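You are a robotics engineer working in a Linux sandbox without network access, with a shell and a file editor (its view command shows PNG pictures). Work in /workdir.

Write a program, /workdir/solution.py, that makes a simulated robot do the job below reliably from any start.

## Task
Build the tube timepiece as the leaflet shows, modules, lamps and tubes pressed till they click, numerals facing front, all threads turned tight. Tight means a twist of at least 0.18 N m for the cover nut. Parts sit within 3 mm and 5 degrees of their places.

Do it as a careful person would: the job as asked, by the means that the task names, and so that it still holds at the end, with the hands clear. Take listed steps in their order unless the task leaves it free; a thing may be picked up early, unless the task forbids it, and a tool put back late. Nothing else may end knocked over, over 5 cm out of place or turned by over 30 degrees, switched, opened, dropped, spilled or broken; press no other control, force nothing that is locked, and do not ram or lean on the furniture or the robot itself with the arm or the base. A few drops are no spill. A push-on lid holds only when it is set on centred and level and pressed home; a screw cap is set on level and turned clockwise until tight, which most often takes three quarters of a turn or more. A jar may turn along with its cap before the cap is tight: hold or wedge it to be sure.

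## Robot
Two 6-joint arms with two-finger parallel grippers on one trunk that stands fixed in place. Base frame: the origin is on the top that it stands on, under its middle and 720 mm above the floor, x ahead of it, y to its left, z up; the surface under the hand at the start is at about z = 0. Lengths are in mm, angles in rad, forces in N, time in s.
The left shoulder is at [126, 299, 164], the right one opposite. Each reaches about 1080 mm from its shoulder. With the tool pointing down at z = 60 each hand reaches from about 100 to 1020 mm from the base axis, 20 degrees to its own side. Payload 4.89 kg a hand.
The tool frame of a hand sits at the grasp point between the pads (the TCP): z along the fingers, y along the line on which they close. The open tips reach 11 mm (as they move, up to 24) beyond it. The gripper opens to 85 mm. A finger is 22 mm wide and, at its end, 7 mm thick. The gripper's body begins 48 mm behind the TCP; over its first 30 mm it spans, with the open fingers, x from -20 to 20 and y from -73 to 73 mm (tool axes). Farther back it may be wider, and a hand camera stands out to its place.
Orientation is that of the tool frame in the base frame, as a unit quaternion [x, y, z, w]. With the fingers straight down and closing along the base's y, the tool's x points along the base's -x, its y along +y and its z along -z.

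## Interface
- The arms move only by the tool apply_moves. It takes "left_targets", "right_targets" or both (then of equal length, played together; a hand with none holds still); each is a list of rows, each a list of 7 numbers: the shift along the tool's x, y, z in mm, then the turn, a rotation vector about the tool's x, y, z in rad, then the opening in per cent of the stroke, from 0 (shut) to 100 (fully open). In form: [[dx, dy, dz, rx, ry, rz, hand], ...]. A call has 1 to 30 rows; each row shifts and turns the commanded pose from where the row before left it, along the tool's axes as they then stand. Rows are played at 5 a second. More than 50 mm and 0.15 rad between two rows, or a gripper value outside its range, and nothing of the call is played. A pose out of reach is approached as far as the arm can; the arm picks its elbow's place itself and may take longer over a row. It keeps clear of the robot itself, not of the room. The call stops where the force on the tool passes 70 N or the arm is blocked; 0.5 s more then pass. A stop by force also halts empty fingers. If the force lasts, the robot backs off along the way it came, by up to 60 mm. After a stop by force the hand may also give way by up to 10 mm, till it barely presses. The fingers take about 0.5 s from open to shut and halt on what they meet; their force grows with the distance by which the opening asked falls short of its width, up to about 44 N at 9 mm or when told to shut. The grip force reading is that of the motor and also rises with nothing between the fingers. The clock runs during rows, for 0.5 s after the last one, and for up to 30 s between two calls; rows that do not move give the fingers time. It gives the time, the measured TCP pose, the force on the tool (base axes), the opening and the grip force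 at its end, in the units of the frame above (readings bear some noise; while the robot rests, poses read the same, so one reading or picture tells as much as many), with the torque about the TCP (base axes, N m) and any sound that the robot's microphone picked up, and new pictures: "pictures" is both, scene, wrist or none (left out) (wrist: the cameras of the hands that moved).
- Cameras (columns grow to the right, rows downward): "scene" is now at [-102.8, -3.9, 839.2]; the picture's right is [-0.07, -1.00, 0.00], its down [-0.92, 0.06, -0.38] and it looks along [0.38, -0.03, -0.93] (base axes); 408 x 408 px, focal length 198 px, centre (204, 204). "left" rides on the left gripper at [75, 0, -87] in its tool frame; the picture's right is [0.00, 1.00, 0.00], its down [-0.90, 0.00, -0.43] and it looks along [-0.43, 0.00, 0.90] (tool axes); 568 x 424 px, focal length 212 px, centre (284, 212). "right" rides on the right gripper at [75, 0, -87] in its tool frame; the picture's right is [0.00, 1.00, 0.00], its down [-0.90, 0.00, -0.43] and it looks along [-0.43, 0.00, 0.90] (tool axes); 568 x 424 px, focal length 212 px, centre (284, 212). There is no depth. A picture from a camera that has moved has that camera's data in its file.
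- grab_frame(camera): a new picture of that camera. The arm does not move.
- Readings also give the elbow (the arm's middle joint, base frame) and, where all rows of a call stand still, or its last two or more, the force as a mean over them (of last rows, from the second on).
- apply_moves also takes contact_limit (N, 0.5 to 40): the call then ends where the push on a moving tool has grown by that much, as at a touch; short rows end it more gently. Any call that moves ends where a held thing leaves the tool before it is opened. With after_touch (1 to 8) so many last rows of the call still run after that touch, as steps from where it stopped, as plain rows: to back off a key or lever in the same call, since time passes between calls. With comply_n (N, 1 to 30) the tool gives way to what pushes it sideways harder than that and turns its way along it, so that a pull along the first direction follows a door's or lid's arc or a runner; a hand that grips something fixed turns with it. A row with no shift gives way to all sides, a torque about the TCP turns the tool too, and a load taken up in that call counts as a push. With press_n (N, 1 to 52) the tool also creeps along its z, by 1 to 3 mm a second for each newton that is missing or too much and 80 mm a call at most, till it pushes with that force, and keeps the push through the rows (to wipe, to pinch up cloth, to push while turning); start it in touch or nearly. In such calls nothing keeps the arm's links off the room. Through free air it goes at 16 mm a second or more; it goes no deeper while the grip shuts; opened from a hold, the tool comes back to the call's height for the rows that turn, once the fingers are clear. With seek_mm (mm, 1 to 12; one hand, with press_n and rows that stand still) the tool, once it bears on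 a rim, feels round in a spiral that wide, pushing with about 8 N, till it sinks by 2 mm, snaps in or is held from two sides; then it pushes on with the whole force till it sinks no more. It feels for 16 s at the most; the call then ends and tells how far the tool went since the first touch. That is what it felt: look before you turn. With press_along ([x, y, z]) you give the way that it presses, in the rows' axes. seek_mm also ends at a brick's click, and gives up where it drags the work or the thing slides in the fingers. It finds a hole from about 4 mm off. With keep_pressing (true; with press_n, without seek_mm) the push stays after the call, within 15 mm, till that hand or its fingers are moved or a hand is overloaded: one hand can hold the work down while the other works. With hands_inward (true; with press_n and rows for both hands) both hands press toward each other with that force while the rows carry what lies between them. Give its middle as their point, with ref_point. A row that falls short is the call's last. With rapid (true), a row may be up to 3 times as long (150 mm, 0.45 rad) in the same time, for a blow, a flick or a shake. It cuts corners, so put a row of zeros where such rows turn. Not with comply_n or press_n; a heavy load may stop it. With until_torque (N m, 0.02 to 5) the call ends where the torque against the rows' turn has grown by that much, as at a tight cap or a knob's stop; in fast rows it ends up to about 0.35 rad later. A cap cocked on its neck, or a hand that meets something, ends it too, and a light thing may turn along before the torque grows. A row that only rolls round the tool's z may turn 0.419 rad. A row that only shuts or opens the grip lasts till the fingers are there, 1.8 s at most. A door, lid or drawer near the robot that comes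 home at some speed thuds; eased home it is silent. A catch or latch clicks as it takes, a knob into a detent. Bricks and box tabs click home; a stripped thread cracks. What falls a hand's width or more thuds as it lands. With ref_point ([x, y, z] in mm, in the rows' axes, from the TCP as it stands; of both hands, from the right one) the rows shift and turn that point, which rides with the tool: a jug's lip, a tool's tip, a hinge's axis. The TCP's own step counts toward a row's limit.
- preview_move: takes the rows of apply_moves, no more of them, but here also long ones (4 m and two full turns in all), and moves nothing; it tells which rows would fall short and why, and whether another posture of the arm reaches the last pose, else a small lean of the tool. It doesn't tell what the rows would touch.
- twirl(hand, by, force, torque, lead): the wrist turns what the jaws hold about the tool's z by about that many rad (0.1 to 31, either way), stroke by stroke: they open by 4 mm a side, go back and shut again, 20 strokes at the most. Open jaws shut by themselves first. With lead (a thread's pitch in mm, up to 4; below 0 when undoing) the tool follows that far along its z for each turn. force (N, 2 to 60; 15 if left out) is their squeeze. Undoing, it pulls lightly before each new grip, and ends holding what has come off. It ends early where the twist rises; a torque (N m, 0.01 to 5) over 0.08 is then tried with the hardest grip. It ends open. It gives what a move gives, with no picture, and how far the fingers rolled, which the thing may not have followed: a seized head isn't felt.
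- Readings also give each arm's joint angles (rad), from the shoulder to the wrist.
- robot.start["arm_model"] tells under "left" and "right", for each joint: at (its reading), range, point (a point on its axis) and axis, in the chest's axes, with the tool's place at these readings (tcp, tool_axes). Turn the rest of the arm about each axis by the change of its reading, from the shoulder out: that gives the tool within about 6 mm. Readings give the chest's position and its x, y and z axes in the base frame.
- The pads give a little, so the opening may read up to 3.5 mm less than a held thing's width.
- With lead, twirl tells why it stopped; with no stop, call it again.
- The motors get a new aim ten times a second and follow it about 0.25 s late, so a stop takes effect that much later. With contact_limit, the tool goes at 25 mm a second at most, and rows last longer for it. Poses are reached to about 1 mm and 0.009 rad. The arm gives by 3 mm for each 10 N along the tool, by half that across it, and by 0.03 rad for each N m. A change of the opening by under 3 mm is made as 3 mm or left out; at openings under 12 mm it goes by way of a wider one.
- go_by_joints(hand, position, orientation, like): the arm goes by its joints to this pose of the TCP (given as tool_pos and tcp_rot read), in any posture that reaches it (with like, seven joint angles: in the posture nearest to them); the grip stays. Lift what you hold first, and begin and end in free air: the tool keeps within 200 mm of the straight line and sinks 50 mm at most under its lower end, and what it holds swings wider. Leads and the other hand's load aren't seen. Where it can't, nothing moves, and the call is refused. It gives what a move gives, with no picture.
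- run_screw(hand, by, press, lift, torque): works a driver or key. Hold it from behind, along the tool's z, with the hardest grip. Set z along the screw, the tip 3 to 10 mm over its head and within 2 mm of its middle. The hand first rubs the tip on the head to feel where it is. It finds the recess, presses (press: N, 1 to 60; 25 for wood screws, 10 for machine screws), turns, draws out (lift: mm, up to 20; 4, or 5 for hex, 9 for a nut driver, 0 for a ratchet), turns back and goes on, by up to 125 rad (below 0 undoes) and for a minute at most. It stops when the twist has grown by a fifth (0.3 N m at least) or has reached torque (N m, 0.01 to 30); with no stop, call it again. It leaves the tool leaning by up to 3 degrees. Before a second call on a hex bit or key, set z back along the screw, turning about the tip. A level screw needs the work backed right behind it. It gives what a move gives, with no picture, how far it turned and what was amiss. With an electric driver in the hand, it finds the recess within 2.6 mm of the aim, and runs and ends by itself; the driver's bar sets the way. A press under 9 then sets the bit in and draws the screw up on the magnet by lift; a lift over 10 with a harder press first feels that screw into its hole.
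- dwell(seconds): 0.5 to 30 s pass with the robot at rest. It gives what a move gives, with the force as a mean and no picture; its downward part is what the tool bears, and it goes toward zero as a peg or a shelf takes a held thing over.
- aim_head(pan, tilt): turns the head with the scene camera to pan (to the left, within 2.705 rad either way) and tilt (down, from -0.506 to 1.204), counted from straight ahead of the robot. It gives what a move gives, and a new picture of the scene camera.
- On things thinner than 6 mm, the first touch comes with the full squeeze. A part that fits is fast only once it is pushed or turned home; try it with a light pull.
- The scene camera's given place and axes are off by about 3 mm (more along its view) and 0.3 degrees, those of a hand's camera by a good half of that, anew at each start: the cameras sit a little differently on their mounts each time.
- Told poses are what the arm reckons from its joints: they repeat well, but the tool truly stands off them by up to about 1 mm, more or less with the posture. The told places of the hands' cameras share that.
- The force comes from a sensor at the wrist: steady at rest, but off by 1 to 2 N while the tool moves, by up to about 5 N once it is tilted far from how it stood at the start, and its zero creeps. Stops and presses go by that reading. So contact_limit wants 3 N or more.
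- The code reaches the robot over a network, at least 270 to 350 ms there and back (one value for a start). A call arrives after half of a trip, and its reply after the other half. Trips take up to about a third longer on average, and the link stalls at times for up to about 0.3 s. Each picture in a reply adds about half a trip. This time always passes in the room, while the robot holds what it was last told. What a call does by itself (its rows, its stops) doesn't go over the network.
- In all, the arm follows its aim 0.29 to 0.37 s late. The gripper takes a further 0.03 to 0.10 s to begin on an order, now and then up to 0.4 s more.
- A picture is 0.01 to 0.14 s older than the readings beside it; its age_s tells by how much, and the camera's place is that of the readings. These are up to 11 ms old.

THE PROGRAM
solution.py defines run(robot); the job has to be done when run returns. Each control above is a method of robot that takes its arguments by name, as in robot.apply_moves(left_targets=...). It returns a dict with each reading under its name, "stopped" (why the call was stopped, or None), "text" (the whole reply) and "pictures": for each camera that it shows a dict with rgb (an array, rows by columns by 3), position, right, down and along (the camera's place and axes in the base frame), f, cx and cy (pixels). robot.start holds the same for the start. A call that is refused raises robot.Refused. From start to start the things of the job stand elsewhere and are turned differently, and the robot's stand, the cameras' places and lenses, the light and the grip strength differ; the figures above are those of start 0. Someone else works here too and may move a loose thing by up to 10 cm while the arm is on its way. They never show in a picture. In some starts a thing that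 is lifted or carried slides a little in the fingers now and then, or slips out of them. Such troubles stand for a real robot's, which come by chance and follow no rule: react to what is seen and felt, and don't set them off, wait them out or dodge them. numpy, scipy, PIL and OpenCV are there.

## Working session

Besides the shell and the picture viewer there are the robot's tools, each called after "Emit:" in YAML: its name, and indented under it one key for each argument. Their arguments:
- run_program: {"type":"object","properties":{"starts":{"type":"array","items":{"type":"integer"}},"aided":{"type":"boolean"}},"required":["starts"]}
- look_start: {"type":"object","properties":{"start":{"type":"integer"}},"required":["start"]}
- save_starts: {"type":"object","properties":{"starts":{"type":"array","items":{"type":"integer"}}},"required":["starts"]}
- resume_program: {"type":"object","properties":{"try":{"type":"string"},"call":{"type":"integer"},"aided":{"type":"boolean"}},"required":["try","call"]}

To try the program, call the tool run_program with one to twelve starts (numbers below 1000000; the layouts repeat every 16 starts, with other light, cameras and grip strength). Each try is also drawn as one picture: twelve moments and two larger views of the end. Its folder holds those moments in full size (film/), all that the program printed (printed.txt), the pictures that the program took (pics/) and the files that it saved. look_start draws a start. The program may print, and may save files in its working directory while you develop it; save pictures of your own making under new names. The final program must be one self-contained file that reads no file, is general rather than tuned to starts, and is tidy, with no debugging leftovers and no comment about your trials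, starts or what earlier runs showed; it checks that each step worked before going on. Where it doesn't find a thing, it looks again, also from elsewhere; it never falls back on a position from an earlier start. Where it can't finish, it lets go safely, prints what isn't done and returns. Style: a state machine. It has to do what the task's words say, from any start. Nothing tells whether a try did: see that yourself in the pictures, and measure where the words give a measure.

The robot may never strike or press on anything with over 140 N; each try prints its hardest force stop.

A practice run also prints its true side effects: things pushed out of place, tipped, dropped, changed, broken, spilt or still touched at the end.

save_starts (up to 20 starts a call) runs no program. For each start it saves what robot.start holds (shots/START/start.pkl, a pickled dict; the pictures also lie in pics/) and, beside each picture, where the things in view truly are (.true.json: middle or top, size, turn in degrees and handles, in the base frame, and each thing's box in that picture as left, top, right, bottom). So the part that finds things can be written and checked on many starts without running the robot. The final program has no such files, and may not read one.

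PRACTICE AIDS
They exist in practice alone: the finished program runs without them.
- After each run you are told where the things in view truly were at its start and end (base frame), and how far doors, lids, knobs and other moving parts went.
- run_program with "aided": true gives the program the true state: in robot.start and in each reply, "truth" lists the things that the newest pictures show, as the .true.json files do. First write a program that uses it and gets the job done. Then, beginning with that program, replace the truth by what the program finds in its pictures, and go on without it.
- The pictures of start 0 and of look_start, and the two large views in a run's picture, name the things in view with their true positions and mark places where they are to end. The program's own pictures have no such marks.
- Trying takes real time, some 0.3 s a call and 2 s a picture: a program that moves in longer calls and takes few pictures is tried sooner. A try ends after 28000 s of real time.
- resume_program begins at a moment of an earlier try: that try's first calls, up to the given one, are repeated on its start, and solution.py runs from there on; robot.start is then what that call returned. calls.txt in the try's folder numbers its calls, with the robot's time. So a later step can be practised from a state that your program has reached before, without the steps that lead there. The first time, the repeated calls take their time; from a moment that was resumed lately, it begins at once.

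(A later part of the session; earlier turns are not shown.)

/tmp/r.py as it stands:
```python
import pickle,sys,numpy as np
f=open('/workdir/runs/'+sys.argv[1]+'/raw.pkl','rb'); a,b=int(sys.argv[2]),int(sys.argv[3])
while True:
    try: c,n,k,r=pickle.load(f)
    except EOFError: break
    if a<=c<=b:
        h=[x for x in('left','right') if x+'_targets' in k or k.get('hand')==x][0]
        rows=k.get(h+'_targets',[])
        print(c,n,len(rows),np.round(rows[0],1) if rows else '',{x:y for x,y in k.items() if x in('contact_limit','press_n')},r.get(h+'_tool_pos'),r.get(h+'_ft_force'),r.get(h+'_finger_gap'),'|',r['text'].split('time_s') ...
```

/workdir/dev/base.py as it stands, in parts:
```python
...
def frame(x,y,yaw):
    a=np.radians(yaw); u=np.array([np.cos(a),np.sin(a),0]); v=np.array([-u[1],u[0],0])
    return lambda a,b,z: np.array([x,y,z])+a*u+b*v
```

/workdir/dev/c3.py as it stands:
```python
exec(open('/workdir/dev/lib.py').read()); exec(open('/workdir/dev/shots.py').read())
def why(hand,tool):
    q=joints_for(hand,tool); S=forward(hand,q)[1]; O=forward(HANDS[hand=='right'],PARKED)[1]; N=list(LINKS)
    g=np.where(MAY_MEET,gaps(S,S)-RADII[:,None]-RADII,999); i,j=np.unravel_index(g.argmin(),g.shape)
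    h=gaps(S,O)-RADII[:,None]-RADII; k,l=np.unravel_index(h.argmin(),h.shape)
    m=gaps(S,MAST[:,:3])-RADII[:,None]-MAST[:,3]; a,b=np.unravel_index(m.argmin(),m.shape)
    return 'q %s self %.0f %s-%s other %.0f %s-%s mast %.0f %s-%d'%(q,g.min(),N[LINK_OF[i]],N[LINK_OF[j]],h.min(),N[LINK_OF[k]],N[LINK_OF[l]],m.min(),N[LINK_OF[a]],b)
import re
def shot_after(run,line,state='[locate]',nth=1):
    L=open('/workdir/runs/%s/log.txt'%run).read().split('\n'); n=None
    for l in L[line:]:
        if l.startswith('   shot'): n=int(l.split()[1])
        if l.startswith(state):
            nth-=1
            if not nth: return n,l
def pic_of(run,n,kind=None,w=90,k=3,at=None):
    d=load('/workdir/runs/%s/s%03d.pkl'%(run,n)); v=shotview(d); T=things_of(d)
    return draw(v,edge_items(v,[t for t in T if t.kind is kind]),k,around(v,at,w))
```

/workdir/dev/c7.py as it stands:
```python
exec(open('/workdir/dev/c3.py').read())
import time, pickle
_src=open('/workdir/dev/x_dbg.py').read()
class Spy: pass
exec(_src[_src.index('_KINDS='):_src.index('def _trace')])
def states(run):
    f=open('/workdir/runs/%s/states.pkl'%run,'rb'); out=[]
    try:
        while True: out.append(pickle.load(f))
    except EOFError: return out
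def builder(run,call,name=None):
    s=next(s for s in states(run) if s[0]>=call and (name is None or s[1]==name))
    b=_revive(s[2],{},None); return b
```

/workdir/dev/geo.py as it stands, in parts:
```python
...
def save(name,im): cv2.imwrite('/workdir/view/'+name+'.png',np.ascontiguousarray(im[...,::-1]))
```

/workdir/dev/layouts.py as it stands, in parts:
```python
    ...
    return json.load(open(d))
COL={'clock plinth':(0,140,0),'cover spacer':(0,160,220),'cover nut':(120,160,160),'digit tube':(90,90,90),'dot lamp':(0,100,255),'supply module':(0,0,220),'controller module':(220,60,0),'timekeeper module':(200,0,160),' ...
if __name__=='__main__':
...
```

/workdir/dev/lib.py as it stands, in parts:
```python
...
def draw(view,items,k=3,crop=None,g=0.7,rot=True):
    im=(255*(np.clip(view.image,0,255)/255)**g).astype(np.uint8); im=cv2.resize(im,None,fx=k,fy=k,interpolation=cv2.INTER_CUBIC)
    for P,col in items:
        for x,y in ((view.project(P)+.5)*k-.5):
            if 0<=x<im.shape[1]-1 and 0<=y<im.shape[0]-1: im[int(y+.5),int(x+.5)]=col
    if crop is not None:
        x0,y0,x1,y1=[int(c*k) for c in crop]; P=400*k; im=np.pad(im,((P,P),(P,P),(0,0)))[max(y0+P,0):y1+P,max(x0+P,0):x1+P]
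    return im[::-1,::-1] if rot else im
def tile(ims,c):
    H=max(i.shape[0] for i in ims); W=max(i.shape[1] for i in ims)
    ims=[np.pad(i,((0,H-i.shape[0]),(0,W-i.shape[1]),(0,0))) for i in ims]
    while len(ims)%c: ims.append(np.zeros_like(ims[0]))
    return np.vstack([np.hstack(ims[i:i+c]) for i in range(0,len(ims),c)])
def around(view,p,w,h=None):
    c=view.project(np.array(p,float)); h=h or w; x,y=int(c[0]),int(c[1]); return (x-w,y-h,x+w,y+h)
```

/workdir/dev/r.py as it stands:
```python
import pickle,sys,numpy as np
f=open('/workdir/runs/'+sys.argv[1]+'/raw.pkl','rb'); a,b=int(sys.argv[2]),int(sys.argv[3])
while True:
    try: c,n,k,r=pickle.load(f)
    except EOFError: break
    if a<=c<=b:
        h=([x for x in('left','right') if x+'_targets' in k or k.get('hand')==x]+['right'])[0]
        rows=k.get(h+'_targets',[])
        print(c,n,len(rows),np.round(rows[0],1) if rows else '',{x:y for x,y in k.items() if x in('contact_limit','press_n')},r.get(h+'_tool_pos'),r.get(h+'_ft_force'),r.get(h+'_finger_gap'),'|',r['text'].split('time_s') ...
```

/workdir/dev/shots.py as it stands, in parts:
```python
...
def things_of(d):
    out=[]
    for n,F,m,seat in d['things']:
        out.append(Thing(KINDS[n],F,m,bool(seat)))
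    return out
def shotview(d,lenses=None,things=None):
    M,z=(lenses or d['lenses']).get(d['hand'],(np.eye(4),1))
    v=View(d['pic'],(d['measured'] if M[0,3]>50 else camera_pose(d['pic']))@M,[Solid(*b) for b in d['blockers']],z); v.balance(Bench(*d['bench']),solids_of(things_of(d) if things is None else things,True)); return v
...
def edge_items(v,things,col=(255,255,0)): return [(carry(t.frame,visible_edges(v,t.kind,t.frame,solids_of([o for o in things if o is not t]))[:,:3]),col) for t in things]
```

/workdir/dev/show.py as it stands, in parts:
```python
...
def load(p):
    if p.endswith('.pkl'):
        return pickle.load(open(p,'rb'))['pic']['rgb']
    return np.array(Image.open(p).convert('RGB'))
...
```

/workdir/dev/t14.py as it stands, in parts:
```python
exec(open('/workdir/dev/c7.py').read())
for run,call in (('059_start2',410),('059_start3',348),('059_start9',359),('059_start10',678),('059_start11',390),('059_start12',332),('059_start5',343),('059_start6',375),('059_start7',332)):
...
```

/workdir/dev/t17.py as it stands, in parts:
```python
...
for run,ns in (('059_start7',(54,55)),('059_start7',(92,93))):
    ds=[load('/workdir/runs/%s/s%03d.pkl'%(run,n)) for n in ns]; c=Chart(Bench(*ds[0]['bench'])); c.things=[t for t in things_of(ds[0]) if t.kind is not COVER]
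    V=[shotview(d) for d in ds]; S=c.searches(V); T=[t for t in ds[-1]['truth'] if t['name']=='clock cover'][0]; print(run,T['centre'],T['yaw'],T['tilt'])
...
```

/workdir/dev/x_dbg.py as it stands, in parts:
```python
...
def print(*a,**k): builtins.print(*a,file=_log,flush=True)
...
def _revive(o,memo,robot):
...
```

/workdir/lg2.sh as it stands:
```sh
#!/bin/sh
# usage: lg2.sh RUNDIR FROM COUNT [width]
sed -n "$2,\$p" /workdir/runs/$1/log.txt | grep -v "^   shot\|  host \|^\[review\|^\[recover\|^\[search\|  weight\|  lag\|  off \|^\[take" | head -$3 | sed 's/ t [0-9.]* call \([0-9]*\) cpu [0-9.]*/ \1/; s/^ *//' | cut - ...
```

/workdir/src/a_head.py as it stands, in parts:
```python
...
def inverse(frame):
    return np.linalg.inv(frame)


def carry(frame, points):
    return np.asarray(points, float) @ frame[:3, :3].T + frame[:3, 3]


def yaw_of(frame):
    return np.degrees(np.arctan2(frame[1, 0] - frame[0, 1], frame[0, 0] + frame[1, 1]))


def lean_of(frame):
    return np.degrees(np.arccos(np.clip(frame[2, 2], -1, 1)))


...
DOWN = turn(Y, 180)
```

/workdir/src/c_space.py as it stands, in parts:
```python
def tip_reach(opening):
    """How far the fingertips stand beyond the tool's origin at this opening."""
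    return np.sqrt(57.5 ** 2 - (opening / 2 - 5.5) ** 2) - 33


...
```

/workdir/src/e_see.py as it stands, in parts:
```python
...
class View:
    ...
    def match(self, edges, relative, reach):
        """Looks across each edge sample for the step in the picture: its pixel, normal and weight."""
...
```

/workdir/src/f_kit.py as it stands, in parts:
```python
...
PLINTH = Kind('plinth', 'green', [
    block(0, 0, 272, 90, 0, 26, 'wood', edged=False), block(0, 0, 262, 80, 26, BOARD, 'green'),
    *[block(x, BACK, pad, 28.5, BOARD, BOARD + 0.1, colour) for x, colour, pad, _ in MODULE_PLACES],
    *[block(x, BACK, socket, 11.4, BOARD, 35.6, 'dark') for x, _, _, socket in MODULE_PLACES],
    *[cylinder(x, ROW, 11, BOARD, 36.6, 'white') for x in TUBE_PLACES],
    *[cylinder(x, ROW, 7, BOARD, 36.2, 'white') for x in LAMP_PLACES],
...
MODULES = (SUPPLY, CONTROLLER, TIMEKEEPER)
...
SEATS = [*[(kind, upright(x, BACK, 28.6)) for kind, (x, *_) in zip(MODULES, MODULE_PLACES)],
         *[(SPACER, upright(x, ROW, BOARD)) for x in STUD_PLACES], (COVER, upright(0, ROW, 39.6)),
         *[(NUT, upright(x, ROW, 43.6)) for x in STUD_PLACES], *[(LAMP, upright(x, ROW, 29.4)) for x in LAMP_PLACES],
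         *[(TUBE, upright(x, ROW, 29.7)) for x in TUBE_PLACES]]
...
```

```bash
cd /workdir; ./lg2.sh 059_start10 69 66 150; sed -n 69,135p runs/059_start10/log.txt | grep shot | cut -c1-80 | tail -12
```

```text
controller module [358. 184.   8.] 0.00(z0 t0 y-90) 0.69(z7 t0 y-90) 0.00(z2 t35 y-105) 0.00(z16 t180 y0) 0.41(z14 t0 y-77) 0.39(z16 t35 y-106)
again 0.69
level 0.69 free 0.72 lean 3
[locate] 107 controller module [355.46 181.5    7.  ] y-90 t0 m0.69
[plan] 107 right seat 1 cost 40 lean 12/12 open 33
hover 0.652324317715544 [-0.42  0.73  0.  ] 0.18121562493112248
TRUE controller module off(tool) [ 0.2 -0.5 -0.4] dyaw -0 tilt 0/0
load 0.69 0.79 [-0.14 -0.95  0.2 ] [0.  0.1 0.8] gap 20.1
TRUE controller module off(tool) [-0.5  0.1 -0.1] dyaw 1 tilt 1/1
load 0.49 0.63 [0.24 0.05 0.06] [ 0. -0.  0.] gap 20.1
miss 0.27 [174.08 243.74   0.04] 7.20
peck 0 touch 6.3 height 5.4 [-1.7 -3.4 16.8] [] [0.23 0.56]
TRUE controller module off(tool) [0.  0.7 0.6] dyaw 1 tilt 1/1
load 0.52 0.60 [1.5  0.39 0.05] [ 0.   0.1 -0.2] gap 20.1
miss 1.38 [174.1  244.04  -0.17] 7.18
TRUE controller module off(tool) [ 0.2 -0.2  0.6] dyaw 1 tilt 2/0
load 0.51 0.60 [1.59 0.56 0.04] [ 0.   0.  -0.1] gap 20.1
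miss 0.60 [173.86 243.99  -0.14] 7.16
peck 1 touch 7.9 height 7.3 [-2.3 -3.5 15.1] [] [ 0.01 -0.5 ]
TRUE controller module off(tool) [0.7 0.4 0.7] dyaw 1 tilt 3/1
load 0.52 0.63 [1.4  0.55 0.01] [ 0.   0.  -0.3] gap 20.1
miss 0.19 [173.94 244.16  -0.1 ] 7.14
peck 2 touch 8.3 height 8.2 [-2.3  0.  16.4] [] [1.18 0.61]
press 18 height 8.3 [-2.5 -4.  17.2] []
press 25 height 7.5 [-3.  -1.3 23.8] []
press 32 height 5.9 [-4.4  1.9 31.6] []
press 39 height 5.5 [-2.6 -0.4 39.5] []
press 46 height 5.2 [-3.6 -1.2 45.3] []
board 10 height 5.0 [-0.9 -0.2  9.4] []
board 20 height 3.6 [-3.3 -0.4 19.4] []
board 30 height 3.1 [ 7.9 -0.4 23.5] []
board 40 height 1.0 [-9.6 -8.3 40. ] []
board 50 height -0.1 [-7.4 -6.3 50. ] []
[press_board] 159 
press_board: the controller module does not click
[back_out] 166 
[plan] 166 right seat 1 cost 6 lean 0/0 open 33
UNCHARTED controller module [([163.0, 283.0, 42.0], 5.0, 6)]
hover 0.11460155831750185 [-0.73  0.44  0.  ] 8.7260037037331
fetch: the controller module is not as it was
controller module [118. 316.   8.] 0.00(z42 t113 y60) 0.00(z51 t113 y60) 0.00(z14 t113 y60) 0.00(z2 t35 y-30) 0.00(z29 t35 y-30) 0.00(z7 t0 y15)
controller module [161. 323.   8.] 0.14(z38 t35 y111) 0.13(z29 t35 y101) 0.00(z2 t35 y105) 0.13(z36 t0 y89) 0.17(z38 t35 y168) 0.12(z29 t35 y177)
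controller module [147. 312.   8.] 0.22(z29 t35 y108) 0.19(z38 t35 y106) 0.00(z2 t35 y105) 0.00(z7 t0 y30) 0.22(z28 t0 y1) 0.00(z36 t0 y30)
controller module [135. 241.   8.] 0.00(z14 t113 y-90) 0.22(z42 t113 y-87) 0.26(z51 t113 y-87)
controller module [177. 241.   8.] 0.00(z14 t113 y-135) 0.16(z42 t113 y-131) 0.14(z51 t113 y-131) 0.00(z2 t35 y-90) 0.00(z2 t35 y180)
controller module [173. 362.   8.] 0.18(z14 t113 y95) 0.14(z2 t35 y-90) 0.14(z38 t35 y-152) 0.11(z29 t35 y-133) 0.17(z42 t113 y96) 0.13(z0 t0 y-153)
controller module [149. 235.   8.] 0.00(z2 t35 y-75) 0.00(z2 t35 y-120) 0.00(z29 t35 y-60) 0.00(z29 t35 y-90) 0.00(z38 t35 y-60) 0.00(z-0 t0 y-75)
controller module [128. 189.   8.] 0.00(z29 t35 y45) 0.00(z38 t35 y90) 0.00(z38 t35 y45) 0.00(z29 t35 y90) 0.00(z42 t113 y-90)
search: no controller module is to be seen
controller module [121. 313.   8.] 0.00(z14 t113 y75) 0.00(z51 t113 y45) 0.00(z42 t113 y45) 0.00(z2 t35 y30) 0.00(z30 t35 y15) 0.00(z39 t35 y-60)
controller module [162. 321.   8.] 0.13(z39 t35 y75) 0.14(z30 t35 y119) 0.16(z39 t35 y163) 0.00(z2 t35 y120) 0.17(z30 t35 y166) 0.16(z37 t0 y152)
controller module [158. 315.   8.] 0.00(z0 t0 y120) 0.00(z7 t0 y120) 0.14(z39 t35 y79) 0.22(z28 t0 y121) 0.11(z30 t35 y78) 0.00(z2 t35 y105)
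controller module [202. 298.   8.] 0.21(z30 t35 y169) 0.19(z39 t35 y167) 0.00(z2 t35 y180)
controller module [153. 238.   8.] 0.00(z2 t35 y150) 0.26(z30 t35 y-90) 0.00(z2 t35 y-90) 0.26(z39 t35 y-110) 0.25(z30 t35 y115) 0.22(z39 t35 y154)
controller module [148. 345.   8.] 0.35(z28 t0 y-87) 0.00(z37 t0 y-105) 0.32(z7 t0 y-113) 0.31(z0 t0 y-89) 0.00(z42 t113 y0) 0.00(z30 t35 y-120)
controller module [109. 336.   8.] 0.47(z28 t0 y2) 0.47(z37 t0 y2) 0.28(z2 t35 y-24) 0.22(z39 t35 y-10) 0.19(z30 t35 y-12) 0.41(z7 t0 y10)
controller module [121. 282.   8.] 0.00(z14 t113 y-135) 0.09(z42 t113 y-136) 0.11(z51 t113 y-133) 0.07(z42 t113 y149) 0.07(z51 t113 y150)
again 0.12
controller module [121. 282.   8.] 0.00(z14 t113 y-135) 0.09(z42 t113 y-136) 0.11(z51 t113 y-133) 0.07(z42 t113 y149) 0.07(z51 t113 y150)
[locate] 276 controller module [156.99 291.79  28.05] y2 t0 m0.47
controller module [ 91. 269.   8.] 0.00(z0 t0 y0) 0.00(z2 t35 y0) 0.00(z7 t0 y0)
controller module [157. 358.   8.] 0.15(z37 t0 y-48) 0.12(z30 t35 y-60) 0.17(z30 t35 y99) 0.17(z28 t0 y-54) 0.09(z39 t35 y-57) 0.24(z39 t35 y147)
controller module [110. 322.   8.] 0.00(z42 t113 y15) 0.00(z51 t113 y15) 0.16(z14 t113 y-9) 0.17(z39 t35 y-27) 0.27(z2 t35 y47) 0.23(z2 t35 y-71)
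controller module [160. 203.   8.] 0.00(z51 t113 y-45) 0.00(z42 t113 y-60) 0.00(z30 t35 y45) 0.00(z39 t35 y105) 0.00(z39 t35 y-75) 0.00(z14 t113 y-90)
search: no controller module is to be seen
controller module [108. 281.   8.] 0.00(z14 t113 y-45) 0.29(z39 t35 y-5) 0.00(z14 t113 y30) 0.31(z30 t35 y89) 0.00(z2 t35 y105) 0.19(z42 t113 y130)
   shot 18 right t 233.1 [345. 166. 110.] yaw 60 lean 1
   shot 19 right t 239.3 [339. 187.  78.] yaw -15 lean 13
   shot 20 right t 246.1 [359. 174.  99.] yaw 0 lean 12
   shot 21 right t 261.9 [179. 271. 121.] yaw 97 lean 12
   shot 22 right t 267.6 [177. 271.  78.] yaw 98 lean 12
   shot 23 right t 279.2 [178. 271.  77.] yaw 98 lean 12
   shot 24 right t 283.3 [178. 273.  77.] yaw 98 lean 12
   shot 25 right t 294.5 [179. 273.  77.] yaw 98 lean 12
   shot 26 right t 343.2 [179. 269. 120.] yaw 97 lean 0
   shot 27 right t 352.3 [174. 244. 145.] yaw 90 lean 0
   shot 28 right t 358.4 [350. 177. 139.] yaw 45 lean 0
   shot 29 right t 367.4 [333. 221. 123.] yaw -60 lean 5
```

```bash
cd /workdir; cat > dev/t19.py <<'E'
exec(open('/workdir/dev/c7.py').read())
run=sys.argv[1]; ims=[]
for n in map(int,sys.argv[3:]):
    d=load('/workdir/runs/%s/s%03d.pkl'%(run,n)); v=shotview(d); T=things_of(d); P=[t for t in T if t.kind is PLINTH][0]
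    at=carry(P.frame,SEATS[int(sys.argv[2])][1][:3,3]+8*Z); print(n,[(t['centre'],t['yaw'],t['tilt']) for t in d['truth'] or [] if t['name']=='clock plinth'],P.frame[:3,3],yaw_of(P.frame))
    ims.append(draw(v,edge_items(v,[t for t in T if t.kind is PLINTH or T.index(t)==d['load']]),3,around(v,at,85,70),g=.6))
save('a',tile(ims,3))
E
python3 dev/t19.py 059_start10 1 21 22 23 25 26 27; python3 dev/r.py 059_start10 122 132 150
```

```text
21 [([174.0, 244.0, 26.0], 7.0, 0)] [174.15 243.66   0.03] 7.253667584661536
22 [([174.0, 244.0, 26.0], 7.0, 0)] [173.87 244.1    0.15] 7.188013735930664
23 [([174.0, 244.0, 26.0], 7.0, 0)] [174.08 243.74   0.04] 7.197613279026206
25 [([174.0, 244.0, 26.0], 7.0, 0)] [173.86 243.99  -0.14] 7.157239619258249
26 [([165.0, 259.0, 26.0], 6.0, 0)] [173.94 244.16  -0.1 ] 7.144220186832527
27 [([165.0, 259.0, 26.0], 6.0, 0)] [173.94 244.16  -0.1 ] 7.144220186832527
122 apply_moves 1 [ 0.  0.  0. -0.  0. -0.  0.] {} [179.2, 271.6, 120.7] [-0.4, 1.1, 0.2] 20.1 | 
123 apply_moves 6 [ 1.5  0.3  7.   0.  -0.  -0.   0. ] {'contact_limit': 6} [177.4, 270.8, 78.1] [-0.2, 1.0, 0.0] 20.1 | 
124 go_by_joints 0  {} [177.4, 270.8, 78.1] [-0.2, 0.8, -0.3] 20.1 | 
125 apply_moves 1 [ 0.  0. -0.  0. -0. -0.  0.] {} [177.4, 270.8, 78.1] [-0.1, 1.0, -0.1] 20.1 | 
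126 apply_moves 9 [ 0.3  0.   1.4  0.  -0.  -0.   0. ] {'contact_limit': 4.0} [177.6, 270.9, 72.6] [0.1, 1.4, -0.3] 20.1 | 
127 apply_moves 5 [ 0.  0. -0.  0. -0. -0.  0.] {'press_n': 17} [177.4, 271.6, 71.7] [-1.7, -3.4, 16.8] 20.1 | 
128 apply_moves 2 [-1.8 -0.6 -5.6  0.  -0.  -0.   0. ] {} [177.4, 271.6, 71.7] [0.0, -0.4, 4.7] 20.1 | 
129 apply_moves 5 [-0.2  0.1 -1.3  0.  -0.  -0.   0. ] {'contact_limit': 3.5} [177.0, 271.4, 76.4] [-0.3, 1.3, -0.4] 20.1 | 
130 apply_moves 1 [ 0.4 -1.   1.  -0.   0.   0.   0. ] {'contact_limit': 6} [178.2, 271.2, 75.3] [-0.2, 1.1, -0.2] 20.1 | 
131 go_by_joints 0  {} [178.5, 271.3, 77.2] [-0.1, 1.2, 0.0] 20.1 | 
132 apply_moves 1 [0. 0. 0. 0. 0. 0. 0.] {} [178.5, 271.3, 77.1] [-0.1, 1.2, 0.0] 20.1 | 
```

View /workdir/view/a.png

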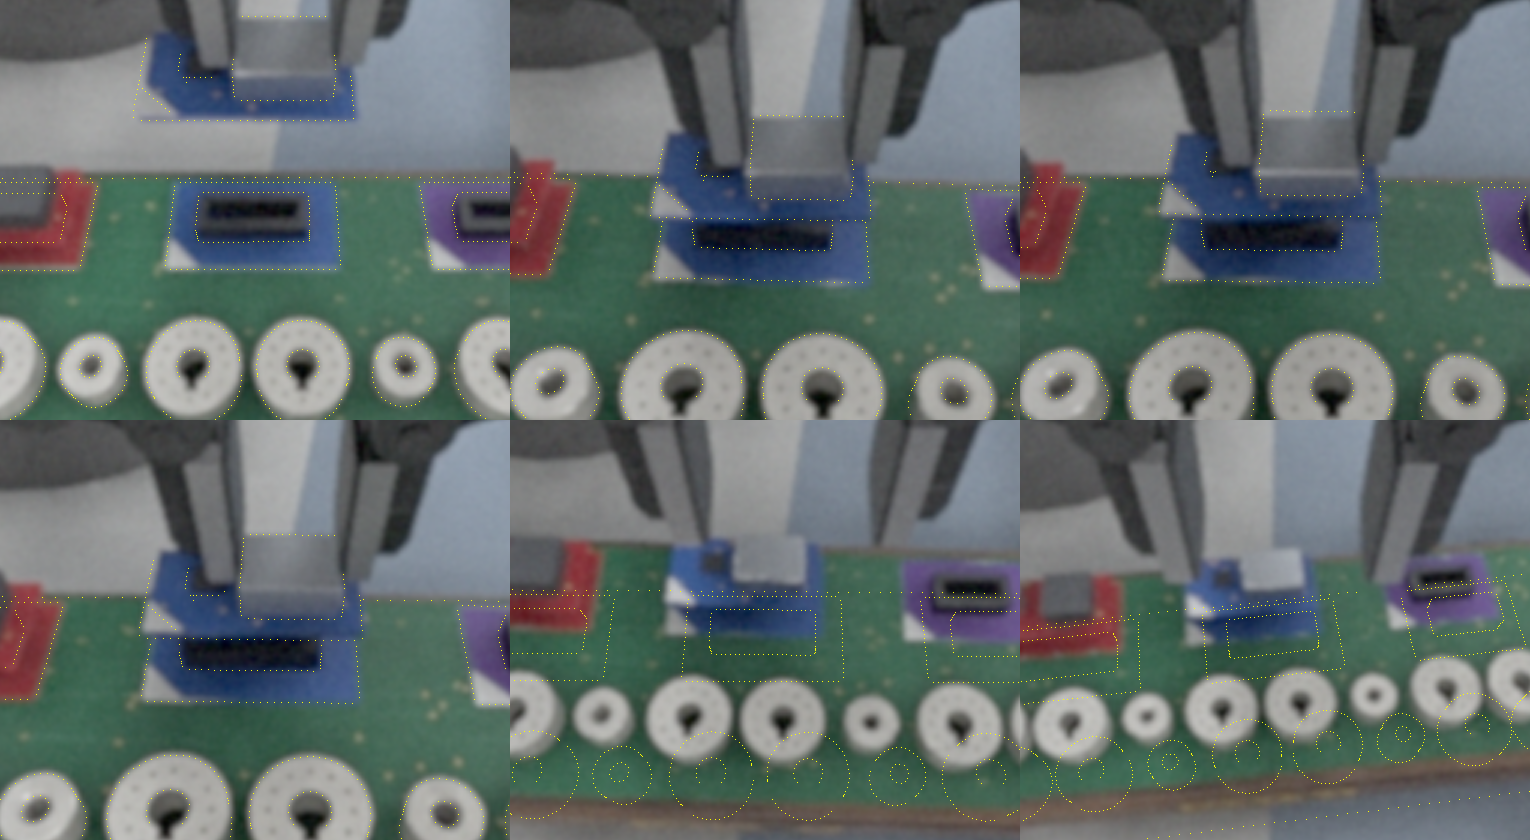

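```bash
cd /workdir; cat > dev/t20.py <<'E'
import glob,re,sys,numpy as np
rows=[]
for f in sorted(glob.glob('/workdir/runs/0[45]*/log.txt')):
    run=f.split('/')[-2]
    if int(run[:3])<44: continue
    kind=None; seq=[]; lean=0
    for l in open(f):
        m=re.match(r'\[locate\].*cpu \S+ (\w+ ?\w*) \[',l)
        if m: kind=m[1]
        m=re.match(r'\[plan\].*lean (\d+)/(\d+)',l)
        if m: lean=int(m[2])
        if kind and 'module' in kind:
            m=re.match(r'\s+peck (\d+) touch (\S+) height (\S+)',l)
            if m: seq.append(('p',float(m[2]),float(m[3])))
            m=re.match(r'\s+(press|board) (\d+) height (\S+)',l)
            if m: seq.append((m[1][0].upper(),int(m[2]),float(m[3]),'snap' in l))
            if (l.startswith('[check]') or l.startswith('[recover]')) and seq: rows.append((run,kind[:4],lean,seq,l[1:4])); seq=[]
first=[r for r in rows if sum(s[0]=='p' for s in r[3])==1 and r[4]=='che']
print(len(rows),'first go',len(first))
for k in ('supp','cont','time'):
    A=np.array([r[3][0][1:] for r in first if r[1]==k and r[3][0][0]=='p']); print(k,len(A),'touch',np.percentile(A[:,0],(0,10,50,90,100)).round(1),'height',np.percentile(A[:,1],(0,10,50,75,90,97,100)).round(1))
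for r in rows:
    if r not in first or r[3][0][2]>4.6 or any(s[0]=='B' for s in r[3]): print(r[0],r[1],r[2],' '.join('%.1f>%.1f'%s[1:] if s[0]=='p' else '%s%d:%.1f%s'%(s[0],s[1],s[2],'*'*s[3]) for s in r[3])[:150],r[4])
E
python3 dev/t20.py
```

```text
192 first go 159
supp 59 touch [5.  5.5 6.4 7.2 7.5] height [0.4 2.4 4.2 5.4 6.  6.2 6.4]
cont 51 touch [4.4 5.7 6.6 7.2 8.6] height [0.4 2.4 4.2 5.2 5.9 6.2 6.3]
time 49 touch [4.5 5.1 6.2 6.9 7.4] height [-0.3  0.8  3.7  4.7  5.4  6.   6.3]
045_start18 supp 0 7.4>6.3 P18:6.2 P25:3.6 P32:2.6 P39:-0.1* che
045_start20 time 0 6.9>6.0 P18:6.0 P25:5.9 P32:0.2* che
045_start22 supp 0 5.7>5.0 7.9>6.7 P18:6.6 P25:5.8 P32:5.3 P39:0.3* che
045_start26 supp 6 6.3>5.5 7.7>6.1 P18:6.1 P25:1.3* che
045_start26 time 0 6.8>6.1 7.2>5.4 P18:5.4 P25:1.4* che
045_start27 supp 0 6.0>5.4 P18:5.6 P25:0.1* che
045_start27 cont 0 6.6>6.2 7.0>4.6 P18:4.6 P25:4.5 P32:0.7* che
045_start27 time 0 6.9>6.6 7.1>6.4 7.9>7.1 7.8>7.9 7.7>7.2 7.0>6.2 7.6>6.1 P18:6.1 P25:0.9* che
045_start28 supp 0 5.3>5.0 P18:0.3* che
045_start28 cont 0 6.6>5.5 P18:5.1 P25:4.1 P32:-1.6* che
045_start28 time 0 6.3>5.8 6.8>4.8 P18:4.8 P25:0.9* che
045_start29 supp 0 7.3>4.8 P18:4.8 P25:-0.5* che
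045_start30 supp 0 6.4>5.2 P18:5.2 P25:5.0 P32:-0.1* che
045_start30 cont 0 7.1>5.6 P18:5.2 P25:0.6* che
045_start31 time 0 7.1>7.1 7.4>7.3 7.1>7.0 7.0>6.9 6.9>6.9 7.3>7.3 7.5>7.0 6.9>6.9 6.5>6.5 7.9>7.4 7.0>6.9 6.9>6.9 7.0>6.9 6.9>6.9 7.2>7.2 7.1>7.1 rec
046_start33 cont 0 7.1>7.0 7.2>7.2 6.5>4.0 P18:4.0 P25:0.1* che
046_start33 time 0 6.4>4.7 P18:4.7 P25:0.4* che
046_start34 supp 0 7.5>6.2 P18:6.2 P25:0.9* che
046_start34 cont 0 9.3>9.2 5.9>0.4 P18:0.1* che
046_start38 time 0 6.4>5.3 P18:5.2 P25:5.1 P32:2.8 P39:-0.8* che
046_start42 time 0 6.1>4.8 P18:4.8 P25:0.3* che
046_start44 supp 0 7.1>6.1 P18:6.0 P25:5.4 P32:5.0 P39:-0.4* che
046_start44 cont 0 7.0>5.0 P18:4.9 P25:3.5 P32:0.8 P39:-1.2* che
046_start44 time 0 6.5>5.7 8.1>7.0 P18:7.0 P25:4.5 P32:4.4 P39:1.1* che
046_start45 supp 0 6.8>4.7 P18:4.7 P25:4.6 P32:0.6* che
046_start45 time 0 7.3>6.7 7.7>6.8 P18:6.8 P25:6.7 P32:1.1* che
046_start47 supp 1 6.5>5.6 7.4>6.4 P18:6.4 P25:6.0 P32:0.4* che
050_start78 supp 0 6.5>4.8 P18:4.7 P25:2.9 P32:2.1 P39:-0.9* che
050_start79 supp 0 7.0>5.7 P18:4.6 P25:3.6 P32:-0.1* che
050_start90 supp 0 5.4>4.8 7.0>5.5 P18:5.0 P25:0.7* che
051_start100 supp 0 7.3>5.6 P18:5.5 P25:3.8 P32:3.6 P39:-0.4* che
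051_start101 cont 0 9.2>9.2 7.2>4.9 P18:4.3 P25:2.8 P32:-1.4* che
051_start104 time 1 6.3>5.4 P18:5.0 P25:2.7 P32:2.6 P39:-0.8* che
051_start105 supp 0 7.2>6.5 7.4>6.6 7.9>6.8 P18:6.8 P25:6.8 P32:1.1* che
051_start105 cont 1 5.4>5.4 6.3>3.6 P18:3.6 P25:0.1* che
051_start106 cont 12 7.4>6.2 P18:6.1 P25:5.3 P32:4.0 P39:3.4 P46:2.5 B10:3.3 B20:3.0 B30:2.3 B40:1.8 B50:1.4 rec
051_start107 cont 0 7.0>4.9 P18:4.9 P25:0.7* che
051_start96 supp 12 7.0>5.4 P18:5.4 P25:3.7 P32:0.5* che
051_start96 time 0 7.3>6.3 P18:6.3 P25:6.2 P32:5.8 P39:0.5* che
052_start100 supp 0 7.1>6.0 P18:6.0 P25:5.7 P32:5.7 P39:-0.2* che
052_start100 time 0 6.5>5.4 P18:5.4 P25:3.4 P32:3.3 P39:-0.6* che
052_start102 cont 0 8.3>5.9 P18:5.8 P25:2.8* che
052_start104 cont 0 8.6>6.3 P18:6.3 P25:2.1* che
052_start104 time 1 6.8>6.0 7.0>7.0 7.3>7.0 7.5>6.9 6.4>5.0 P18:5.0 P25:3.4 P32:3.3 P39:0.0* che
052_start106 cont 12 7.7>5.7 P18:5.6 P25:3.5 P32:2.4 P39:1.9 P46:1.1 B10:1.5 B20:1.1 B30:0.8 B40:0.3 B50:-2.2* che
052_start106 time 0 6.6>6.3 7.2>4.5 P18:4.5 P25:0.9* che
052_start108 supp 0 7.3>6.2 P18:6.2 P25:5.7 P32:-0.0* che
052_start108 cont 0 6.4>5.7 8.0>5.5 P18:5.4 P25:5.2 P32:1.7* che
052_start108 time 0 7.2>6.3 7.5>6.4 P18:5.9 P25:4.2 P32:4.0 P39:0.4* che
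052_start109 cont 1 6.7>5.6 P18:5.5 P25:4.2 P32:0.9* che
052_start109 time 0 7.2>5.8 P18:5.7 P25:3.8 P32:3.7 P39:3.6 P46:0.1* che
052_start111 supp 1 5.7>4.7 P18:3.3 P25:-0.3* che
052_start114 time 0 7.1>4.7 P18:4.6 P25:0.7* che
052_start96 supp 11 6.3>5.7 7.6>6.7 7.2>6.5 8.1>7.9 6.8>5.8 P18:5.8 P25:5.6 P32:5.1 P39:4.7 P46:-0.4* che
052_start96 time 0 7.0>6.0 P18:6.0 P25:6.0 P32:0.8* che
052_start97 cont 1 5.1>5.1 7.1>6.2 P18:6.2 P25:6.1 P32:6.0 P39:-0.0* che
058_start113 supp 10 6.1>4.7 P18:4.6 P25:2.9 P32:2.2 P39:-1.1* che
058_start113 cont 0 9.5>9.1 6.6>4.1 P18:4.1 P25:0.4* che
058_start115 supp 0 6.3>5.3 P18:4.8 P25:-0.1* che
058_start117 cont 0 7.2>6.2 P18:6.0 P25:3.5 P32:-0.1* che
058_start118 supp 0 6.4>5.7 8.2>7.2 P18:7.1 P25:4.3 P32:4.2 P39:0.2* che
058_start118 cont 0 7.3>6.1 P18:6.0 P25:5.3 P32:0.2* che
058_start118 time 0 6.9>5.6 P18:5.6 P25:1.7 P32:0.2* che
058_start119 cont 0 8.4>6.2 P18:6.2 P25:2.4* che
058_start121 cont 0 6.8>4.7 P18:4.6 P25:0.4* che
058_start122 supp 6 7.2>6.1 P18:5.5 P25:0.4* che
058_start122 cont 12 6.8>5.8 P18:5.0 P25:0.2* che
058_start123 supp 0 7.4>6.4 P18:6.3 P25:3.5 P32:3.2 P39:-0.5* che
058_start123 cont 0 7.2>6.4 7.8>6.8 P18:6.7 P25:4.4 P32:4.2 P39:0.0* che
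058_start126 supp 0 7.1>5.7 P18:5.5 P25:3.8 P32:0.1* che
058_start128 supp 12 7.1>5.9 P18:5.4 P25:0.7* che
058_start128 cont 0 6.6>5.6 P18:5.0 P25:0.1* che
058_start128 time 0 7.0>6.1 7.7>6.9 8.3>8.3 7.4>7.3 5.8>5.5 7.4>6.7 7.6>5.4 P18:4.6 P25:1.4* che
059_start10 cont 12 6.3>5.4 7.9>7.3 8.3>8.2 P18:8.3 P25:7.5 P32:5.9 P39:5.5 P46:5.2 B10:5.0 B20:3.6 B30:3.1 B40:1.0 B50:-0.1 rec
059_start11 supp 0 6.9>5.9 P18:5.9 P25:1.1* che
059_start11 cont 0 7.1>6.2 P18:6.1 P25:3.5 P32:0.4* che
059_start11 time 0 6.8>6.3 7.0>6.5 7.6>5.6 P18:4.3 P25:1.6* che
059_start12 time 0 5.9>5.0 P18:5.0 P25:-0.1* che
059_start2 cont 1 6.9>6.5 7.5>7.1 6.9>6.7 8.5>8.5 5.7>5.7 7.4>7.3 P18:6.0 P25:5.8 P32:1.5* che
059_start4 supp 0 6.5>5.9 7.7>5.9 P18:5.9 P25:4.1 P32:4.0 P39:0.3* che
059_start5 time 1 5.1>4.4 8.0>5.7 P18:5.7 P25:4.5 P32:4.3 P39:1.4* che
059_start6 supp 0 6.4>5.3 P18:3.5 P25:-0.0* che
059_start6 time 0 6.7>6.2 8.0>5.5 P18:4.5 P25:1.6* che
059_start7 cont 0 7.2>5.7 P18:5.7 P25:0.5* che
059_start7 time 0 6.3>5.0 P18:5.0 P25:3.0 P32:2.9 P39:-0.1* che
059_start8 time 1 6.2>4.8 P18:4.7 P25:4.6 P32:-0.2* che
059_start9 supp 0 6.9>5.7 P18:5.6 P25:3.3 P32:2.9 P39:-0.6* che
```

```bash
cd /workdir; cat > dev/t21.py <<'E'
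exec(open('/workdir/dev/c7.py').read())
for f in sorted(glob.glob('/workdir/runs/05[1289]_*/states.pkl')):
    run=f.split('/')[-2]
    try: S=states(run)
    except Exception as e: continue
    for s in S:
        if s[1]=='take':
            b=_revive(s[2],{},None); G=b.grasp
            if b.thing.kind in MODULES and b.seat is not None:
                g=inverse(G.held); tip=carry(g,tip_reach(G.pinch.width)*Z); side=carry(G.held,G.pinch.point)[0]
                if lean_of(g@DOWN)>3: print(run,s[0],b.thing.kind.name[:4],G.pinch.point,G.pinch.azimuth,'lean %.0f side %.0f'%(lean_of(g@DOWN),side),'tip',tip.round(1))
E
python3 dev/t21.py
```

```text
051_start106 76 supp (3.5, 1, 13) 0 lean 6 side 6 tip [ 3.5  7.3 10.6]
051_start106 112 cont (8, 0, 13.5) 0 lean 12 side 8 tip [ 8.   8.3 12.7]
051_start96 75 supp (3.5, 1, 13) 0 lean 12 side 6 tip [ 3.5  7.4 11.8]
052_start104 74 supp (3.5, 1, 13) 0 lean 4 side -4 tip [ 3.5 -3.2 10.3]
052_start106 76 supp (3.5, 1, 13) 0 lean 6 side 6 tip [ 3.5  7.3 10.6]
052_start106 113 cont (8, 0, 13.5) 0 lean 12 side 8 tip [ 8.   8.3 12.7]
052_start96 75 supp (3.5, 1, 13) 0 lean 11 side 6 tip [ 3.5  7.4 11.7]
052_start97 74 supp (3.5, 1, 13) 0 lean 10 side -8 tip [ 3.5  9.4 11.4]
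058_start113 74 supp (3.5, 1, 13) 0 lean 10 side -8 tip [ 3.5  9.4 11.4]
058_start120 74 supp (3.5, 1, 13) 0 lean 4 side -4 tip [ 3.5 -3.2 10.3]
058_start122 75 supp (3.5, 1, 13) 0 lean 6 side 6 tip [ 3.5  7.3 10.6]
058_start122 109 cont (8, 0, 13.5) 0 lean 12 side 8 tip [ 8.   8.3 12.7]
058_start128 75 supp (3.5, 1, 13) 0 lean 12 side 6 tip [ 3.5  7.4 11.8]
059_start1 95 supp (3.5, 1, 13) 0 lean 12 side -6 tip [ 3.5  7.4 11.8]
059_start10 76 supp (3.5, 1, 13) 0 lean 6 side 6 tip [ 3.5  7.3 10.6]
059_start10 112 cont (8, 0, 13.5) 0 lean 12 side 8 tip [ 8.   8.3 12.7]
059_start8 74 supp (3.5, 1, 13) 0 lean 4 side -5 tip [ 3.5 -4.2 10.4]
```

```bash
cd /workdir; python3 dev/r.py 059_start10 135 166 170 | grep -v go_by
```

```text
135 apply_moves 1 [ 0.  0.  0. -0.  0. -0.  0.] {} [178.4, 272.6, 77.2] [0.3, 1.5, -0.4] 20.1 | 
136 apply_moves 10 [ 0.3 -0.   1.4 -0.   0.  -0.   0. ] {'contact_limit': 4.0} [178.4, 272.2, 72.6] [0.0, 0.5, -0.9] 20.1 | 
137 apply_moves 5 [ 0. -0.  0. -0.  0. -0.  0.] {'press_n': 17} [177.8, 272.5, 72.0] [-2.3, -3.5, 15.1] 20.1 | 
138 apply_moves 2 [-0.6  0.3 -5.3 -0.   0.  -0.   0. ] {} [177.8, 272.5, 72.0] [-0.6, -0.6, 4.7] 20.1 | 
139 apply_moves 4 [-0.4 -0.1 -1.2 -0.   0.  -0.   0. ] {'contact_limit': 3.5} [177.9, 273.3, 75.1] [-0.5, 1.5, 0.0] 20.1 | 
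140 apply_moves 1 [ 0.1 -1.  -0.  -0.  -0.   0.   0. ] {'contact_limit': 6} [179.1, 273.2, 74.6] [0.2, 1.3, 0.0] 20.1 | 
142 apply_moves 1 [ 0.  0.  0. -0. -0. -0.  0.] {} [179.2, 273.1, 76.7] [-0.4, 1.1, -0.4] 20.1 | 
143 apply_moves 9 [ 0.3 -0.   1.4 -0.  -0.  -0.   0. ] {'contact_limit': 4.0} [179.3, 273.4, 73.2] [0.0, 0.9, 0.5] 20.1 | 
144 apply_moves 5 [ 0. -0.  0. -0. -0. -0.  0.] {'press_n': 17} [179.3, 273.4, 73.1] [-2.3, 0.0, 16.4] 20.1 | 
145 apply_moves 2 [-1.5 -0.3 -5.5 -0.  -0.  -0.   0. ] {} [179.3, 273.6, 73.1] [-0.9, 0.8, 4.2] 20.1 | 
146 apply_moves 3 [-0.1  0.1 -1.3 -0.  -0.  -0.   0. ] {'contact_limit': 3.5} [179.1, 272.7, 73.5] [-0.3, 0.2, 0.7] 20.1 | 
147 apply_moves 5 [ 0.  0.  0. -0. -0. -0.  0.] {'press_n': 18} [179.1, 272.8, 73.2] [-2.5, -4.0, 17.2] 20.1 | 
148 apply_moves 5 [ 0.7  0.6 -0.1 -0.  -0.  -0.   0. ] {'press_n': 25} [179.0, 273.3, 72.5] [-3.0, -1.3, 23.8] 20.1 | 
149 apply_moves 5 [ 0.2  0.6 -0.  -0.  -0.  -0.   0. ] {'press_n': 32} [178.0, 274.8, 70.9] [-4.4, 1.9, 31.6] 20.1 | 
150 apply_moves 5 [-0.5  0.8  0.1 -0.  -0.  -0.   0. ] {'press_n': 39} [177.8, 275.2, 70.5] [-2.6, -0.4, 39.5] 20.1 | 
151 apply_moves 5 [ 0.   0.5  0.  -0.  -0.  -0.   0. ] {'press_n': 46} [177.8, 275.2, 70.3] [-3.6, -1.2, 45.3] 20.1 | 
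152 apply_moves 2 [ -5.6  -1.3 -15.   -0.   -0.   -0.    0. ] {} [178.0, 275.4, 70.3] [-2.4, 0.0, 16.5] 20.1 | 
153 apply_moves 1 [-0.   0.   0.  -0.  -0.  -0.  27.1] {} [178.0, 275.4, 70.6] [0.3, 1.3, 0.3] 22.9 | 
154 apply_moves 5 [-0.   0.   0.  -0.  -0.  -0.  27.1] {'press_n': 10} [178.6, 275.9, 69.9] [-0.9, -0.2, 9.4] 23.2 | 
155 apply_moves 5 [-0.   0.   0.  -0.  -0.  -0.  27.1] {'press_n': 20} [177.2, 275.9, 68.4] [-3.3, -0.4, 19.4] 23.6 | 
156 apply_moves 5 [-0.   0.7  0.  -0.  -0.  -0.  27.1] {'press_n': 30} [178.7, 276.0, 68.0] [7.9, -0.4, 23.5] 22.9 | 
157 apply_moves 5 [ 0.3 -1.6 -0.1 -0.  -0.  -0.  27.1] {'press_n': 40} [176.9, 275.6, 65.8] [-9.6, -8.3, 40.0] 26.7 | 
158 apply_moves 5 [ 1.4  2.1 -0.3 -0.  -0.  -0.  27.1] {'press_n': 50} [176.4, 275.1, 64.8] [-7.4, -6.3, 50.0] 27.3 | 
159 apply_moves 2 [ -5.3   0.3 -16.8  -0.   -0.   -0.   27.1] {} [178.0, 275.2, 66.3] [1.7, -2.7, 16.7] 22.3 | 
160 apply_moves 2 [-0.2 -1.6 -1.5 -0.  -0.  -0.  27.1] {} [178.3, 275.2, 66.4] [-1.3, -2.2, 14.4] 21.7 | 
161 apply_moves 1 [ 0.   0.   0.  -0.  -0.  -0.  27.1] {'contact_limit': 4.0} [178.4, 275.2, 66.4] [-1.0, -2.3, 14.9] 21.1 | 
162 apply_moves 1 [ 0.   0.   0.  -0.  -0.  -0.  34.1] {} [178.8, 274.8, 66.2] [0.6, 0.2, -1.3] 28.8 | 
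163 apply_moves 2 [ -5.5   0.2 -26.8  -0.   -0.   -0.   34.1] {} [178.7, 275.0, 113.7] [0.0, 0.9, -0.5] 28.8 | 
164 apply_moves 2 [ 0.   0.   0.  -0.  -0.  -0.  34.1] {} [178.7, 275.1, 113.6] [-0.1, 0.9, -0.3] 28.8 | 
```

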